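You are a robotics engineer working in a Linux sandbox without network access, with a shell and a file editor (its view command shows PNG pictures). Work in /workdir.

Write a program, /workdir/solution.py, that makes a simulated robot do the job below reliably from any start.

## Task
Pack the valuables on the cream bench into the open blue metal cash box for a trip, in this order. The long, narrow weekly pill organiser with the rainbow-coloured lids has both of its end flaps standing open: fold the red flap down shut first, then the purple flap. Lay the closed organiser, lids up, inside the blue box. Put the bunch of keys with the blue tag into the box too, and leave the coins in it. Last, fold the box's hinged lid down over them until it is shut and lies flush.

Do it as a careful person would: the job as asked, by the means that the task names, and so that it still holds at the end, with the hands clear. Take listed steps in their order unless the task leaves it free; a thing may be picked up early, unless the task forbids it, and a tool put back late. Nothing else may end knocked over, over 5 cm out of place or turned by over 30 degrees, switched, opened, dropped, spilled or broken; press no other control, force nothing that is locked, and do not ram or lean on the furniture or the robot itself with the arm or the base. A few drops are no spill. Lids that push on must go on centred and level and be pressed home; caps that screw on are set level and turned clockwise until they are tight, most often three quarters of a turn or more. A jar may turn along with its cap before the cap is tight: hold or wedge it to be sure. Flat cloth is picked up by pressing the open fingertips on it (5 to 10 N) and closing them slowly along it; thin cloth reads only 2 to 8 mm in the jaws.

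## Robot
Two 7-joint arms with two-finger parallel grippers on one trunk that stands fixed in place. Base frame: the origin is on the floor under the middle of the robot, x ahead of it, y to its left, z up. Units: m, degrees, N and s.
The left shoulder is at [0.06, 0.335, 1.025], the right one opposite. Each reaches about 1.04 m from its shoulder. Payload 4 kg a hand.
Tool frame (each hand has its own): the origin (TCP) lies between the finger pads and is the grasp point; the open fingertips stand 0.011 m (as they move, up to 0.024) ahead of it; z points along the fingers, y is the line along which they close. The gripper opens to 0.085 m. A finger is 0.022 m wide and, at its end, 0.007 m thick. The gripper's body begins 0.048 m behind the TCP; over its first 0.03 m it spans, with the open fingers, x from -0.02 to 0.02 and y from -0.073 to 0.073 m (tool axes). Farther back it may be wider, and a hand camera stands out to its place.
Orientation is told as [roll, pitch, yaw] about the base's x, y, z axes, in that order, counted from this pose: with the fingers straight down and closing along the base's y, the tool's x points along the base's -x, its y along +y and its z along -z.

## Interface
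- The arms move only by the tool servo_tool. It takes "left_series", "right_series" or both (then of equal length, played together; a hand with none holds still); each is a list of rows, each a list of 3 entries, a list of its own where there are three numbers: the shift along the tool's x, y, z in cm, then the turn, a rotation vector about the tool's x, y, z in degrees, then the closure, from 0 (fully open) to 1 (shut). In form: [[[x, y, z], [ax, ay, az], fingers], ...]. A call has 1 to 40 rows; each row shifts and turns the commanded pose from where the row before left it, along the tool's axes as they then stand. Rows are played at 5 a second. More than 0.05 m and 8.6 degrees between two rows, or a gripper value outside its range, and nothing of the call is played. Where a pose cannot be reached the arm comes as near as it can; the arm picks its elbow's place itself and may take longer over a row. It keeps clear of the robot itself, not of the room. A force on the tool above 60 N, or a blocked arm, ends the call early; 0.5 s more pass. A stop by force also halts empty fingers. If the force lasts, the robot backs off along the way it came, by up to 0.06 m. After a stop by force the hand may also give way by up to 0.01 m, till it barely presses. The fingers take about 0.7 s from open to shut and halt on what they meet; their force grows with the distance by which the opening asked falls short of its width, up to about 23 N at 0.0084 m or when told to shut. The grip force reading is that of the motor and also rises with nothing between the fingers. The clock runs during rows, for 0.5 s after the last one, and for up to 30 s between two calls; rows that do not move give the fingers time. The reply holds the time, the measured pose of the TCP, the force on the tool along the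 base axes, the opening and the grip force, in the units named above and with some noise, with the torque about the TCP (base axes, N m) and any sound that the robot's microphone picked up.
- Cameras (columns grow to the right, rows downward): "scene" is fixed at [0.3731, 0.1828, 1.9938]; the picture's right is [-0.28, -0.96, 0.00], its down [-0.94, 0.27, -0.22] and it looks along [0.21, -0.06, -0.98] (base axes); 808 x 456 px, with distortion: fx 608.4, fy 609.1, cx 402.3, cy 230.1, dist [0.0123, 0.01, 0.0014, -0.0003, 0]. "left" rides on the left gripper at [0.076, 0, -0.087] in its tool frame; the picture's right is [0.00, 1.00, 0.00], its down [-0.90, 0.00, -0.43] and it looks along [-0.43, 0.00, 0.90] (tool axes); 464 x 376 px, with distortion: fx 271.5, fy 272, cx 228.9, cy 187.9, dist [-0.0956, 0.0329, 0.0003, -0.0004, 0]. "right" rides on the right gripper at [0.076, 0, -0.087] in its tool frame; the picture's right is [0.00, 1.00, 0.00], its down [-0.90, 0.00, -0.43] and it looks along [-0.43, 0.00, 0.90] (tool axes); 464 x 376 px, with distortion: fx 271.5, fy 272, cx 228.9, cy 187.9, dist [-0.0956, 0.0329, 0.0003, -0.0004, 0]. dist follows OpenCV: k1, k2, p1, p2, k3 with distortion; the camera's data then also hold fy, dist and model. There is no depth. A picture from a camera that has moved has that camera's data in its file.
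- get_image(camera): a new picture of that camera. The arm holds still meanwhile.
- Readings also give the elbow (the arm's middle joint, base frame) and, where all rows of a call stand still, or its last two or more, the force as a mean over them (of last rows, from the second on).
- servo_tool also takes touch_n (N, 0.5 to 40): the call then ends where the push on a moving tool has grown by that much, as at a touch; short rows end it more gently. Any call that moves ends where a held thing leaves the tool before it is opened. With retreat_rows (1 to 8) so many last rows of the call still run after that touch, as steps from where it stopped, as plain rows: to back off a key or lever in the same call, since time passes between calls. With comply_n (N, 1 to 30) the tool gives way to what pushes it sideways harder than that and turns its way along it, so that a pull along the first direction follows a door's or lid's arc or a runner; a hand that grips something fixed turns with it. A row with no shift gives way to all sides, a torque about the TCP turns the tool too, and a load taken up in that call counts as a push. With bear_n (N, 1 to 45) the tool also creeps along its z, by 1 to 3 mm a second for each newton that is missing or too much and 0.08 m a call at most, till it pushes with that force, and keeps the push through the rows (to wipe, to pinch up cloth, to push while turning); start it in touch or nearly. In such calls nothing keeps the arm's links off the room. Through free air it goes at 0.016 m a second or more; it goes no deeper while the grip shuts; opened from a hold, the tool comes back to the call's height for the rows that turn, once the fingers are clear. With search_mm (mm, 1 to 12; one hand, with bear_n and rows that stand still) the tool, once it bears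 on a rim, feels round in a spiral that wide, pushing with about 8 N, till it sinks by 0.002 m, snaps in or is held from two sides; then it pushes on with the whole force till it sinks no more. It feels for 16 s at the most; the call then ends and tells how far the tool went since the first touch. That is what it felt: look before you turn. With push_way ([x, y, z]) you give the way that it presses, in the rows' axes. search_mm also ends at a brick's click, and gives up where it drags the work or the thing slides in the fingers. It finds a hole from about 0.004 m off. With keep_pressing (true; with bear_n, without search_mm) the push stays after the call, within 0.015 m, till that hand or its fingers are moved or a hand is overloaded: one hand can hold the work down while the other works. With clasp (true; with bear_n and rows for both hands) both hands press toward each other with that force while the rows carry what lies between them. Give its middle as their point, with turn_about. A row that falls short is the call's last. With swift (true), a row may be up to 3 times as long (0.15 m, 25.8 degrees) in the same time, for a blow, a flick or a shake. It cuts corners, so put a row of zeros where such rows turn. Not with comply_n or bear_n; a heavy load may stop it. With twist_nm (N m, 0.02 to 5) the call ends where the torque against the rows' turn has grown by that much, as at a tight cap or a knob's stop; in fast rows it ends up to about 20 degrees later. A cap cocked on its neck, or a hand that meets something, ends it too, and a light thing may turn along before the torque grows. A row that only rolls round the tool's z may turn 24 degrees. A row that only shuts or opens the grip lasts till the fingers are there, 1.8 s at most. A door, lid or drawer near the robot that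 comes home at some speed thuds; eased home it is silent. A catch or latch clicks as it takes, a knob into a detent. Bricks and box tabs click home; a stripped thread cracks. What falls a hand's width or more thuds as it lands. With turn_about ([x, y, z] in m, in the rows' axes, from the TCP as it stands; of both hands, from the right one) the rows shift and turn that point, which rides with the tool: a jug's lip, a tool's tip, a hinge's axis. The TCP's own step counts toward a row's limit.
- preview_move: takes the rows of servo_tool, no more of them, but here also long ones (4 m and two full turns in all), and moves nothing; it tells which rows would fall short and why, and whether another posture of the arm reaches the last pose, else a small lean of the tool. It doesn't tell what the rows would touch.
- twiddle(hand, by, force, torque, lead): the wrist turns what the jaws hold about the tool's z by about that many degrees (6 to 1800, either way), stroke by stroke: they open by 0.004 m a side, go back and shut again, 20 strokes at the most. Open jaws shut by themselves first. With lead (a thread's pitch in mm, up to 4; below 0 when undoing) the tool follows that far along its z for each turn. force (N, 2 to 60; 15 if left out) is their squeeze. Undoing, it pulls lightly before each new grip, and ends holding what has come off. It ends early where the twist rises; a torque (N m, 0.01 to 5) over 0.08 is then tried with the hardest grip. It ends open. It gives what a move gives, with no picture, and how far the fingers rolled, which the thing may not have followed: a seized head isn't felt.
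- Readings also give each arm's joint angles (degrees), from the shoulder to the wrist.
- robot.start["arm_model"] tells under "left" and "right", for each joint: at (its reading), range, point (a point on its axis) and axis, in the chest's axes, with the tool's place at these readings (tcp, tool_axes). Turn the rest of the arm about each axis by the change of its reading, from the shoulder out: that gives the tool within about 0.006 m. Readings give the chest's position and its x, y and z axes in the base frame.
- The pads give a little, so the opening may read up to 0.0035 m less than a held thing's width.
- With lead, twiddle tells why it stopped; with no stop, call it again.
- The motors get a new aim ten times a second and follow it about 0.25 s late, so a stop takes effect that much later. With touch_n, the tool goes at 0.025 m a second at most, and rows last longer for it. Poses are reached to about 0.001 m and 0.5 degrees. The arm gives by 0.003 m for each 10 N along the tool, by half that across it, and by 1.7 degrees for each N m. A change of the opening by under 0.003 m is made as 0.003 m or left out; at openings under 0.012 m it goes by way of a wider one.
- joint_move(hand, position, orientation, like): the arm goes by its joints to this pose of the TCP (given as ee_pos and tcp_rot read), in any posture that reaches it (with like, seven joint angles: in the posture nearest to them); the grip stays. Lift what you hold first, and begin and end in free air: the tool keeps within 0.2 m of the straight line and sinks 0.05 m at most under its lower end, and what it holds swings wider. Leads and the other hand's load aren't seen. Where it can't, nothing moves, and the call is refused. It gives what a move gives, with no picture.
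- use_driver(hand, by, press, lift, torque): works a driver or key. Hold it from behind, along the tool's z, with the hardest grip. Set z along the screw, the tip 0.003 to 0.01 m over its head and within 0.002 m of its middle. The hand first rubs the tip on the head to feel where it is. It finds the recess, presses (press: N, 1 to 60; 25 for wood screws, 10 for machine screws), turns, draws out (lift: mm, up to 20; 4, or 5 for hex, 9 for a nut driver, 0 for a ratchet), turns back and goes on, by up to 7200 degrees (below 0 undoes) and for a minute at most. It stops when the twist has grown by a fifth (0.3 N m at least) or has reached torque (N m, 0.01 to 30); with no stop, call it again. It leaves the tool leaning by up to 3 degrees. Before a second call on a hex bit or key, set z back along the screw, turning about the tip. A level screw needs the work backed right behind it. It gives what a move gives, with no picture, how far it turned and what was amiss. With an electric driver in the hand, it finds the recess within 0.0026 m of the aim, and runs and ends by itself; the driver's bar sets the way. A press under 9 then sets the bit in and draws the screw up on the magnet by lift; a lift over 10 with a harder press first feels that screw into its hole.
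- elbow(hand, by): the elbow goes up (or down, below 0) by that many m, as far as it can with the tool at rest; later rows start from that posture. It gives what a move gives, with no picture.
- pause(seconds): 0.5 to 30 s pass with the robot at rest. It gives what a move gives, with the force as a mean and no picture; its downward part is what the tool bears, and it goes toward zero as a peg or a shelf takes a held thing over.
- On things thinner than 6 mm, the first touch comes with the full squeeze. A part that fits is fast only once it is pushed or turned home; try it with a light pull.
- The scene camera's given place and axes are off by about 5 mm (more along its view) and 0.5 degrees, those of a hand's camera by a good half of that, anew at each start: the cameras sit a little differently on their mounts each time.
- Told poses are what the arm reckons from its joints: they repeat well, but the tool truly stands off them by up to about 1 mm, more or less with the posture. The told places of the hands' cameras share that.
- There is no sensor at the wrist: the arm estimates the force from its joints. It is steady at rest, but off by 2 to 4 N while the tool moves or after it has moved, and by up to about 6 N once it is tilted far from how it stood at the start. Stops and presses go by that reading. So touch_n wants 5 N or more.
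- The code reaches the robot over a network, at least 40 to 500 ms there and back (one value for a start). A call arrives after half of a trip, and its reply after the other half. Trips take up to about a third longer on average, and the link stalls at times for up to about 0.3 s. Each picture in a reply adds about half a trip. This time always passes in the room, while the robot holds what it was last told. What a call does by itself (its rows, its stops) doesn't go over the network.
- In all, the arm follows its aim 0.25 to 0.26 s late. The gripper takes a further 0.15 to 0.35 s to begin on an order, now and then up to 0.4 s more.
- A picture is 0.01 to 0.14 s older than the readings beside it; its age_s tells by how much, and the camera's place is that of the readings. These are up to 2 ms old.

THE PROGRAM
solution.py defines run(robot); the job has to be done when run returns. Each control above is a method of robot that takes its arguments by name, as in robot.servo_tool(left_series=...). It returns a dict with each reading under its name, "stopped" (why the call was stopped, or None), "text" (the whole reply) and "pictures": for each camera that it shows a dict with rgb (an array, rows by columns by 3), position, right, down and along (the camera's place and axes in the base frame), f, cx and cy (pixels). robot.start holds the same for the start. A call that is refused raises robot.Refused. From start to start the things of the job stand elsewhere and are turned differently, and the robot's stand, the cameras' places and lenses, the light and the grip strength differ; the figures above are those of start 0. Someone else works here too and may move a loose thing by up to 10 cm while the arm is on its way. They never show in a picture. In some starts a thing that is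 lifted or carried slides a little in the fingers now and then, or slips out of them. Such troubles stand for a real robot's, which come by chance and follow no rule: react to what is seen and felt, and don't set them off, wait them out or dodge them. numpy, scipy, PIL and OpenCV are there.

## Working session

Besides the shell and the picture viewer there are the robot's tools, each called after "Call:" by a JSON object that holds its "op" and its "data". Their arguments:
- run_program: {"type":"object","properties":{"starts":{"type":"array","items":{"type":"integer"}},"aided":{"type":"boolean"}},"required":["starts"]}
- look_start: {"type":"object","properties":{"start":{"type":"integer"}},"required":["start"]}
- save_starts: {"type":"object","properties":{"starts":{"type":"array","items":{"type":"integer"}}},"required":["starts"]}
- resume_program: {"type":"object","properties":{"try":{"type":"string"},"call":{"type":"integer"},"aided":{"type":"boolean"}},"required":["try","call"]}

Start 0 reads:
time: 0.0
left_ee_pos: [0.4055, 0.2167, 1.1649]
left_tcp_rot: [0.0, 0.0, 0.1]
left_contact_force: [0.0, 0.0, 0.0]
left_wrist_torque: [0.0, 0.0, 0.0]
left_gripper_width: 0.0853
left_grasp_force: 0.0
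left_joint angles: [-4.2, 8.4, -26.9, 76.5, 3.8, 95.9, 157.9]
left_elbow: [0.118, 0.3398, 1.441]
right_ee_pos: [0.3693, -0.0721, 1.1751]
right_tcp_rot: [0.0, 0.0, 0.0]
right_contact_force: [0.0, 0.0, 0.0]
right_wrist_torque: [0.0, 0.0, 0.0]
right_gripper_width: 0.0853
right_grasp_force: 0.1
right_joint angles: [38.6, 12.7, -1.5, 68.2, 0.4, 99.0, 140.0]
right_elbow: [0.1361, -0.277, 1.4351]
chest position: [0.0001, 0.0001, 1.0249]
chest axes: [[1.0, -0.0002, 0.0], [0.0002, 1.0, 0.0], [0.0, 0.0, 1.0]]
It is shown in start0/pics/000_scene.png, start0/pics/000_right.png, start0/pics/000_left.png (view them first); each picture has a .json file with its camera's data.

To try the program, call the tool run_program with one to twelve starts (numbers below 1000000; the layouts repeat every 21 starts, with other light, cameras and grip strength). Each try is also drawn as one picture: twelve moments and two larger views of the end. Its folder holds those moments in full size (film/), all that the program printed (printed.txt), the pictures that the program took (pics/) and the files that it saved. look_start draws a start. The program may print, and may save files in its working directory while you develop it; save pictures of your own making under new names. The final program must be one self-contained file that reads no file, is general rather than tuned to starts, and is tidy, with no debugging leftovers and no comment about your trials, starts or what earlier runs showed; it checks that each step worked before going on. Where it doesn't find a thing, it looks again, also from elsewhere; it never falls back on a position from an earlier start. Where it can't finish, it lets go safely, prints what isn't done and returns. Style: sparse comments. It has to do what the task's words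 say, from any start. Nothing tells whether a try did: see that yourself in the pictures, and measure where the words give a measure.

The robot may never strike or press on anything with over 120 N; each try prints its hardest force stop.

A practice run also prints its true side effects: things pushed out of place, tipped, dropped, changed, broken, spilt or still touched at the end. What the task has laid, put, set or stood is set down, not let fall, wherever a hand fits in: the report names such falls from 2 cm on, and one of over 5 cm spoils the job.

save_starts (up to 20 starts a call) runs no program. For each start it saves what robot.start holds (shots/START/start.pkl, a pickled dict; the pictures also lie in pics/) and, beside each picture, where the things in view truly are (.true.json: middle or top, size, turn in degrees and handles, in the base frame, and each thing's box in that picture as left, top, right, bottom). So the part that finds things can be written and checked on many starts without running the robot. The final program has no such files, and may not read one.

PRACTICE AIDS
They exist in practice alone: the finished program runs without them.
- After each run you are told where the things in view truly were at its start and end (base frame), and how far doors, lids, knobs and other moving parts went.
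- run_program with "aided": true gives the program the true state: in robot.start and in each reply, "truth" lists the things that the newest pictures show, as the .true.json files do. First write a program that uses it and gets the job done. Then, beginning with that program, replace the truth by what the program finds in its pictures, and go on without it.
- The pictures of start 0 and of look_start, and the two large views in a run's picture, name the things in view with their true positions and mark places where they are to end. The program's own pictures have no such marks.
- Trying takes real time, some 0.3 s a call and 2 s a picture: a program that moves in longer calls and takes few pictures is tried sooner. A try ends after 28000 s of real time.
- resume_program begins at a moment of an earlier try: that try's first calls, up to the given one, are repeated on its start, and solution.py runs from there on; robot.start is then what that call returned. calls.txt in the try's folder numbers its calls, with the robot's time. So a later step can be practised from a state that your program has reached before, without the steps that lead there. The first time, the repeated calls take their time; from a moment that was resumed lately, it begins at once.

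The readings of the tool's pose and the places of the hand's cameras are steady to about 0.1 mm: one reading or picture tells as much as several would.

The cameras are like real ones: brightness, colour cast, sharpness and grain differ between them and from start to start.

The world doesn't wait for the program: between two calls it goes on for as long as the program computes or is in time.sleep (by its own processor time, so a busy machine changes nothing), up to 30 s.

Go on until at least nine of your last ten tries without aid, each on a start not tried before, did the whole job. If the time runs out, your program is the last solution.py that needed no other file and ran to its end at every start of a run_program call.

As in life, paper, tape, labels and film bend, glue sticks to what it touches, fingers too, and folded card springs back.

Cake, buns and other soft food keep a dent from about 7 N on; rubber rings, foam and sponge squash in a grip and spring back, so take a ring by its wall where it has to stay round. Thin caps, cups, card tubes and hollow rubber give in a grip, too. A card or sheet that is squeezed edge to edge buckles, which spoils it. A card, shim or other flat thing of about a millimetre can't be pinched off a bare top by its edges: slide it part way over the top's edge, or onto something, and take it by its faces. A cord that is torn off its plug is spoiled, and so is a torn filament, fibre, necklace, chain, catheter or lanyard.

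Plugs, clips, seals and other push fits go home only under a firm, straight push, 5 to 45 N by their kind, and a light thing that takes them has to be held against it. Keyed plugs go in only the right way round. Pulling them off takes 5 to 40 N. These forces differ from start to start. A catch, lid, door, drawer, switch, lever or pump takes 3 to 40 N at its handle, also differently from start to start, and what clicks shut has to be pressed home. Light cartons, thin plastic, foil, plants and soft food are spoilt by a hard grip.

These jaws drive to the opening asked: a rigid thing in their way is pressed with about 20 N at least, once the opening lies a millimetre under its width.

```bash
cd /workdir; ls -laR . | head -50; cat start0/pics/*.json; nproc; free -g; python3 -c "import numpy, scipy, cv2, PIL; print(numpy.__version__, scipy.__version__, cv2.__version__, PIL.__version__)"; python3 --version
```

```text
.:
total 16
drwxr-xr-x  4 agent agent 4096 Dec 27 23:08 .
drwxr-xr-x 22 root  root  4096 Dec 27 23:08 ..
drwxr-xr-x  2 agent agent 4096 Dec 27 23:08 pics
drwxr-xr-x  3 agent agent 4096 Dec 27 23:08 start0

./pics:
total 8
drwxr-xr-x 2 agent agent 4096 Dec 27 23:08 .
drwxr-xr-x 4 agent agent 4096 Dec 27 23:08 ..

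./start0:
total 12
drwxr-xr-x 3 agent agent 4096 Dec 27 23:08 .
drwxr-xr-x 4 agent agent 4096 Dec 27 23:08 ..
drwxr-xr-x 2 agent agent 4096 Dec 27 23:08 pics

./start0/pics:
total 996
drwxr-xr-x 2 agent agent   4096 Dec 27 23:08 .
drwxr-xr-x 3 agent agent   4096 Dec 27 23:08 ..
-rw-r--r-- 1 agent agent    275 Jan  1  1970 000_left.json
-rw-r--r-- 1 agent agent 205624 Jan  1  1970 000_left.png
-rw-r--r-- 1 agent agent    277 Jan  1  1970 000_right.json
-rw-r--r-- 1 agent agent 211846 Jan  1  1970 000_right.png
-rw-r--r-- 1 agent agent    271 Jan  1  1970 000_scene.json
-rw-r--r-- 1 agent agent 573893 Jan  1  1970 000_scene.png
{"position": [0.3295, 0.2163, 1.2519], "right": [-0.0017, 1.0, -0.0002], "down": [0.9032, 0.0015, 0.4293], "along": [0.4293, 0.0006, -0.9032], "f": 271.5, "cx": 228.9, "cy": 187.9, "fy": 272.0, "dist": [-0.0956, 0.0329, 0.0003, -0.0004, 0], "model": "radial", "age_s": 0.098}{"position": [0.2937, -0.0713, 1.2615], "right": [0.0003, 1.0, -0.0003], "down": [0.9032, -0.0001, 0.4291], "along": [0.4291, -0.0003, -0.9032], "f": 271.5, "cx": 228.9, "cy": 187.9, "fy": 272.0, "dist": [-0.0956, 0.0329, 0.0003, -0.0004, 0], "model": "radial", "age_s": 0.106}{"position": [0.3731, 0.1828, 1.9938], "right": [-0.2769, -0.9609, 0.0], "down": [-0.937, 0.27, -0.2217], "along": [0.213, -0.0614, -0.9751], "f": 608.4, "cx": 402.3, "cy": 230.1, "fy": 609.1, "dist": [0.0123, 0.01, 0.0014, -0.0003, 0], "model": "radial", "age_s": 0.095}2
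               total        used        free      shared  buff/cache   available
Mem:               3           0           3           0           0           3
Swap:              0           0           0
2.3.5 1.16.1 4.12.0 12.3.0
Python 3.13.15
```

View /workdir/start0/pics/000_scene.png

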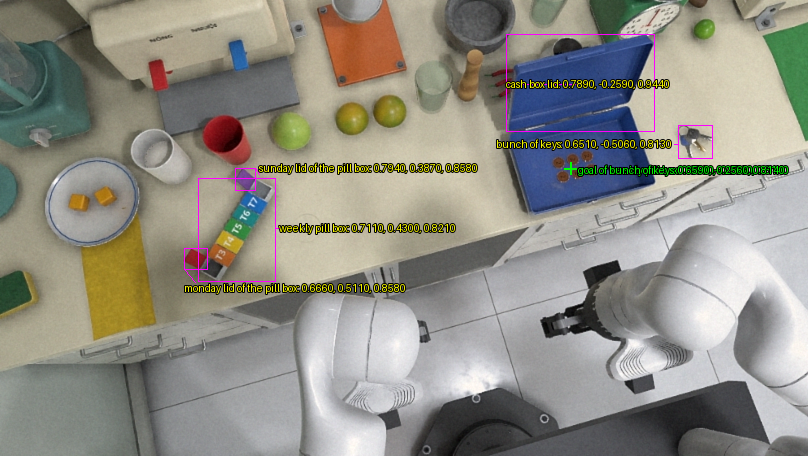

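View /workdir/start0/pics/000_right.png

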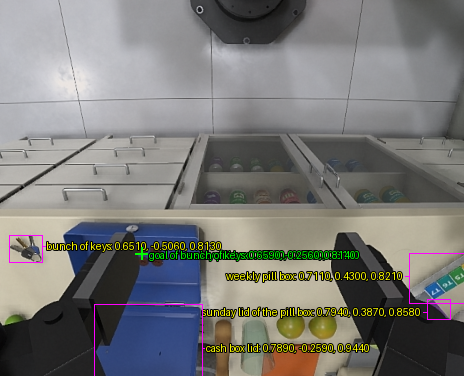

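View /workdir/start0/pics/000_left.png

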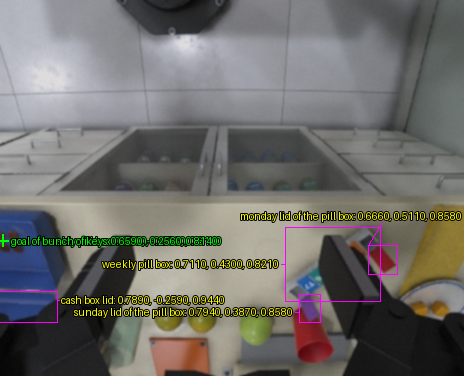

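Call:
{"op": "save_starts", "data": {"starts": [0,1,2,3,4,5,6,7,8,9,10,11,12,13,14,15,16,17,18,19]}}

```text
shots/0: start.pkl, pics/000_scene.true.json, pics/000_right.true.json, pics/000_left.true.json
shots/1: start.pkl, pics/000_scene.true.json, pics/000_right.true.json, pics/000_left.true.json
shots/2: start.pkl, pics/000_scene.true.json, pics/000_right.true.json, pics/000_left.true.json
shots/3: start.pkl, pics/000_scene.true.json, pics/000_right.true.json, pics/000_left.true.json
shots/4: start.pkl, pics/000_scene.true.json, pics/000_right.true.json, pics/000_left.true.json
shots/5: start.pkl, pics/000_scene.true.json, pics/000_right.true.json, pics/000_left.true.json
shots/6: start.pkl, pics/000_scene.true.json, pics/000_right.true.json, pics/000_left.true.json
shots/7: start.pkl, pics/000_scene.true.json, pics/000_right.true.json, pics/000_left.true.json
shots/8: start.pkl, pics/000_scene.true.json, pics/000_right.true.json, pics/000_left.true.json
shots/9: start.pkl, pics/000_scene.true.json, pics/000_right.true.json, pics/000_left.true.json
shots/10: start.pkl, pics/000_scene.true.json, pics/000_right.true.json, pics/000_left.true.json
shots/11: start.pkl, pics/000_scene.true.json, pics/000_right.true.json, pics/000_left.true.json
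shots/12: start.pkl, pics/000_scene.true.json, pics/000_right.true.json, pics/000_left.true.json
shots/13: start.pkl, pics/000_scene.true.json, pics/000_right.true.json, pics/000_left.true.json
shots/14: start.pkl, pics/000_scene.true.json, pics/000_right.true.json, pics/000_left.true.json
shots/15: start.pkl, pics/000_scene.true.json, pics/000_right.true.json, pics/000_left.true.json
shots/16: start.pkl, pics/000_scene.true.json, pics/000_right.true.json, pics/000_left.true.json
shots/17: start.pkl, pics/000_scene.true.json, pics/000_right.true.json, pics/000_left.true.json
shots/18: start.pkl, pics/000_scene.true.json, pics/000_right.true.json, pics/000_left.true.json
shots/19: start.pkl, pics/000_scene.true.json, pics/000_right.true.json, pics/000_left.true.json
```

```bash
cd /workdir; ls shots/0 shots/0/pics; cat shots/0/pics/000_scene.true.json; echo; python3 -c "
import pickle
d=pickle.load(open('shots/0/start.pkl','rb'))
for k,v in d.items():
    if k=='pictures':
        for c,p in v.items(): print(c,{a:(b if a!='rgb' else b.shape) for a,b in p.items()})
    else: print(k,repr(v))
"
```

```text
shots/0:
pics
start.pkl

shots/0/pics:
000_left.json
000_left.png
000_left.true.json
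000_right.json
000_right.png
000_right.true.json
000_scene.json
000_scene.png
000_scene.true.json
{"time_s": 0.0, "things": [{"name": "monday lid of the pill box", "centre": [0.666, 0.511, 0.858], "handles": [[0.671, 0.516, 0.878]], "moves": "turns", "axis": [-0.72, 0.7, 0.0], "pivot": [0.661, 0.506, 0.835], "now": 110.0, "shut_open": [0.0, 110.0], "box": [184, 248, 207, 269]}, {"name": "sunday lid of the pill box", "centre": [0.794, 0.387, 0.858], "handles": [[0.799, 0.392, 0.878]], "moves": "turns", "axis": [-0.72, 0.7, 0.0], "pivot": [0.789, 0.382, 0.835], "now": 110.0, "shut_open": [0.0, 110.0], "box": [235, 168, 255, 190]}, {"name": "weekly pill box", "centre": [0.711, 0.43, 0.821], "size": [0.21, 0.04, 0.022], "yaw": -44.0, "tilt": 0, "foot_top_z": [0.81, 0.832], "box": [198, 178, 275, 281]}, {"name": "cash box", "top": [0.659, -0.256, 0.814], "size": [0.229, 0.147], "yaw": -91.0}, {"name": "bunch of keys", "centre": [0.651, -0.506, 0.813], "size": [0.07, 0.064, 0.007], "yaw": -156.0, "tilt": 0, "foot_top_z": [0.81, 0.817], "box": [678, 125, 712, 158]}, {"name": "cash box lid", "centre": [0.789, -0.259, 0.944], "handles": [[0.795, -0.259, 1.03]], "moves": "turns", "axis": [0.02, 1.0, 0.0], "pivot": [0.745, -0.258, 0.864], "now": 105.0, "shut_open": [0.0, 105.0], "box": [506, 34, 654, 131]}]}
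stopped None
text 'time: 0.0\nleft_ee_pos: [0.4055, 0.2167, 1.1649]\nleft_tcp_rot: [0.0, 0.0, 0.1]\nleft_contact_force: [0.0, 0.0, 0.0]\nleft_wrist_torque: [0.0, 0.0, 0.0]\nleft_gripper_width: 0.0853\nleft_grasp_force: 0.0\nleft_joint angles: [-4.2, 8.4, -26.9, 76.5, 3.8, 95.9, 157.9]\nleft_elbow: [0.118, 0.3398, 1.441]\nright_ee_pos: [0.3693, -0.0721, 1.1751]\nright_tcp_rot: [0.0, 0.0, 0.0]\nright_contact_force: [0.0, 0.0, 0.0]\nright_wrist_torque: [0.0, 0.0, 0.0]\nright_gripper_width: 0.0853\nright_grasp_force: 0.1\nright_joint angles: [38.6, 12.7, -1.5, 68.2, 0.4, 99.0, 140.0]\nright_elbow: [0.1361, -0.277, 1.4351]\nchest position: [0.0001, 0.0001, 1.0249]\nchest axes: [[1.0, -0.0002, 0.0], [0.0002, 1.0, 0.0], [0.0, 0.0, 1.0]]'
time 0.0
left_ee_pos [0.4055, 0.2167, 1.1649]
left_tcp_rot [0.0, 0.0, 0.1]
left_contact_force [0.0, 0.0, 0.0]
left_wrist_torque [0.0, 0.0, 0.0]
left_gripper_width 0.0853
left_grasp_force 0.0
left_joint angles [-4.2, 8.4, -26.9, 76.5, 3.8, 95.9, 157.9]
left_elbow [0.118, 0.3398, 1.441]
right_ee_pos [0.3693, -0.0721, 1.1751]
right_tcp_rot [0.0, 0.0, 0.0]
right_contact_force [0.0, 0.0, 0.0]
right_wrist_torque [0.0, 0.0, 0.0]
right_gripper_width 0.0853
right_grasp_force 0.1
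right_joint angles [38.6, 12.7, -1.5, 68.2, 0.4, 99.0, 140.0]
right_elbow [0.1361, -0.277, 1.4351]
chest position [0.0001, 0.0001, 1.0249]
chest axes [[1.0, -0.0002, 0.0], [0.0002, 1.0, 0.0], [0.0, 0.0, 1.0]]
scene {'position': array([0.3731, 0.1828, 1.9938]), 'right': array([-0.2769, -0.9609,  0.    ]), 'down': array([-0.937 ,  0.27  , -0.2217]), 'along': array([ 0.213 , -0.0614, -0.9751]), 'f': 608.4, 'cx': 402.3, 'cy': 230.1, 'fy': 609.1, 'dist': array([ 0.0123,  0.01  ,  0.0014, -0.0003,  0.    ]), 'model': 'radial', 'age_s': 0.095, 'rgb': (456, 808, 3)}
right {'position': array([ 0.2937, -0.0713,  1.2615]), 'right': array([ 3.e-04,  1.e+00, -3.e-04]), 'down': array([ 9.032e-01, -1.000e-04,  4.291e-01]), 'along': array([ 4.291e-01, -3.000e-04, -9.032e-01]), 'f': 271.5, 'cx': 228.9, 'cy': 187.9, 'fy': 272.0, 'dist': array([-0.0956,  0.0329,  0.0003, -0.0004,  0.    ]), 'model': 'radial', 'age_s': 0.106, 'rgb': (376, 464, 3)}
left {'position': array([0.3295, 0.2163, 1.2519]), 'right': array([-1.7e-03,  1.0e+00, -2.0e-04]), 'down': array([0.9032, 0.0015, 0.4293]), 'along': array([ 4.293e-01,  6.000e-04, -9.032e-01]), 'f': 271.5, 'cx': 228.9, 'cy': 187.9, 'fy': 272.0, 'dist': array([-0.0956,  0.0329,  0.0003, -0.0004,  0.    ]), 'model': 'radial', 'age_s': 0.098, 'rgb': (376, 464, 3)}
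arm_model {'left': {'at': [-4.17, 8.42, -26.88, 76.54, 3.82, 95.93, 157.86], 'range': [[-175.0, 175.0], [-126.0, 126.0], [-175.0, 175.0], [2.0, 145.0], [-175.0, 175.0], [-117.0, 117.0], [-175.0, 175.0]], 'point': [[0.06, 0.33, -0.1284], [0.0596, 0.3354, 0.0], [0.0899, 0.344, 0.2081], [0.1181, 0.3403, 0.4166], [0.3079, 0.2566, 0.4386], [0.4054, 0.2168, 0.4496], [0.4054, 0.2167, 0.2821]], 'axis': [[0.0, 0.0, -1.0], [-0.0727, 0.9974, 0.0], [0.146, 0.0106, 0.9892], [0.3812, 0.9221, -0.0662], [0.9218, -0.3736, 0.1033], [0.3756, 0.9268, 0.0001], [0.0, 0.0001, -1.0]], 'slides': [False, False, False, False, False, False, False], 'tcp': [0.4054, 0.2167, 0.1401], 'tool_axes': [[-1.0, -0.0014, 0.0], [-0.0014, 1.0, 0.0001], [0.0, 0.0001, -1.0]]}, 'right': {'at': [38.57, 12.73, -1.51, 68.24, 0.35, 99.03, 139.98], 'range': [[-175.0, 175.0], [-126.0, 126.0], [-175.0, 175.0], [2.0, 145.0], [-175.0, 175.0], [-117.0, 117.0], [-175.0, 175.0]], 'point': [[0.06, -0.33, -0.1284], [0.0634, -0.3342, 0.0], [0.1036, -0.3103, 0.2052], [0.1357, -0.2765, 0.4104], [0.2894, -0.1393, 0.4432], [0.3694, -0.072, 0.4598], [0.3693, -0.0719, 0.2924]], 'axis': [[0.0, 0.0, 1.0], [-0.6234, 0.7819, 0.0], [-0.1724, -0.1374, -0.9754], [-0.6433, 0.7656, 0.0058], [-0.7567, -0.6346, -0.1569], [-0.6425, 0.7663, -0.0003], [-0.0001, 0.0003, 1.0]], 'slides': [False, False, False, False, False, False, False], 'tcp': [0.3693, -0.0719, 0.1503], 'tool_axes': [[-1.0, 0.0006, -0.0001], [0.0006, 1.0, -0.0003], [0.0001, -0.0003, -1.0]]}}
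```

Call:
{"op": "save_starts", "data": {"starts": [20]}}

```text
shots/20: start.pkl, pics/000_scene.true.json, pics/000_right.true.json, pics/000_left.true.json
```

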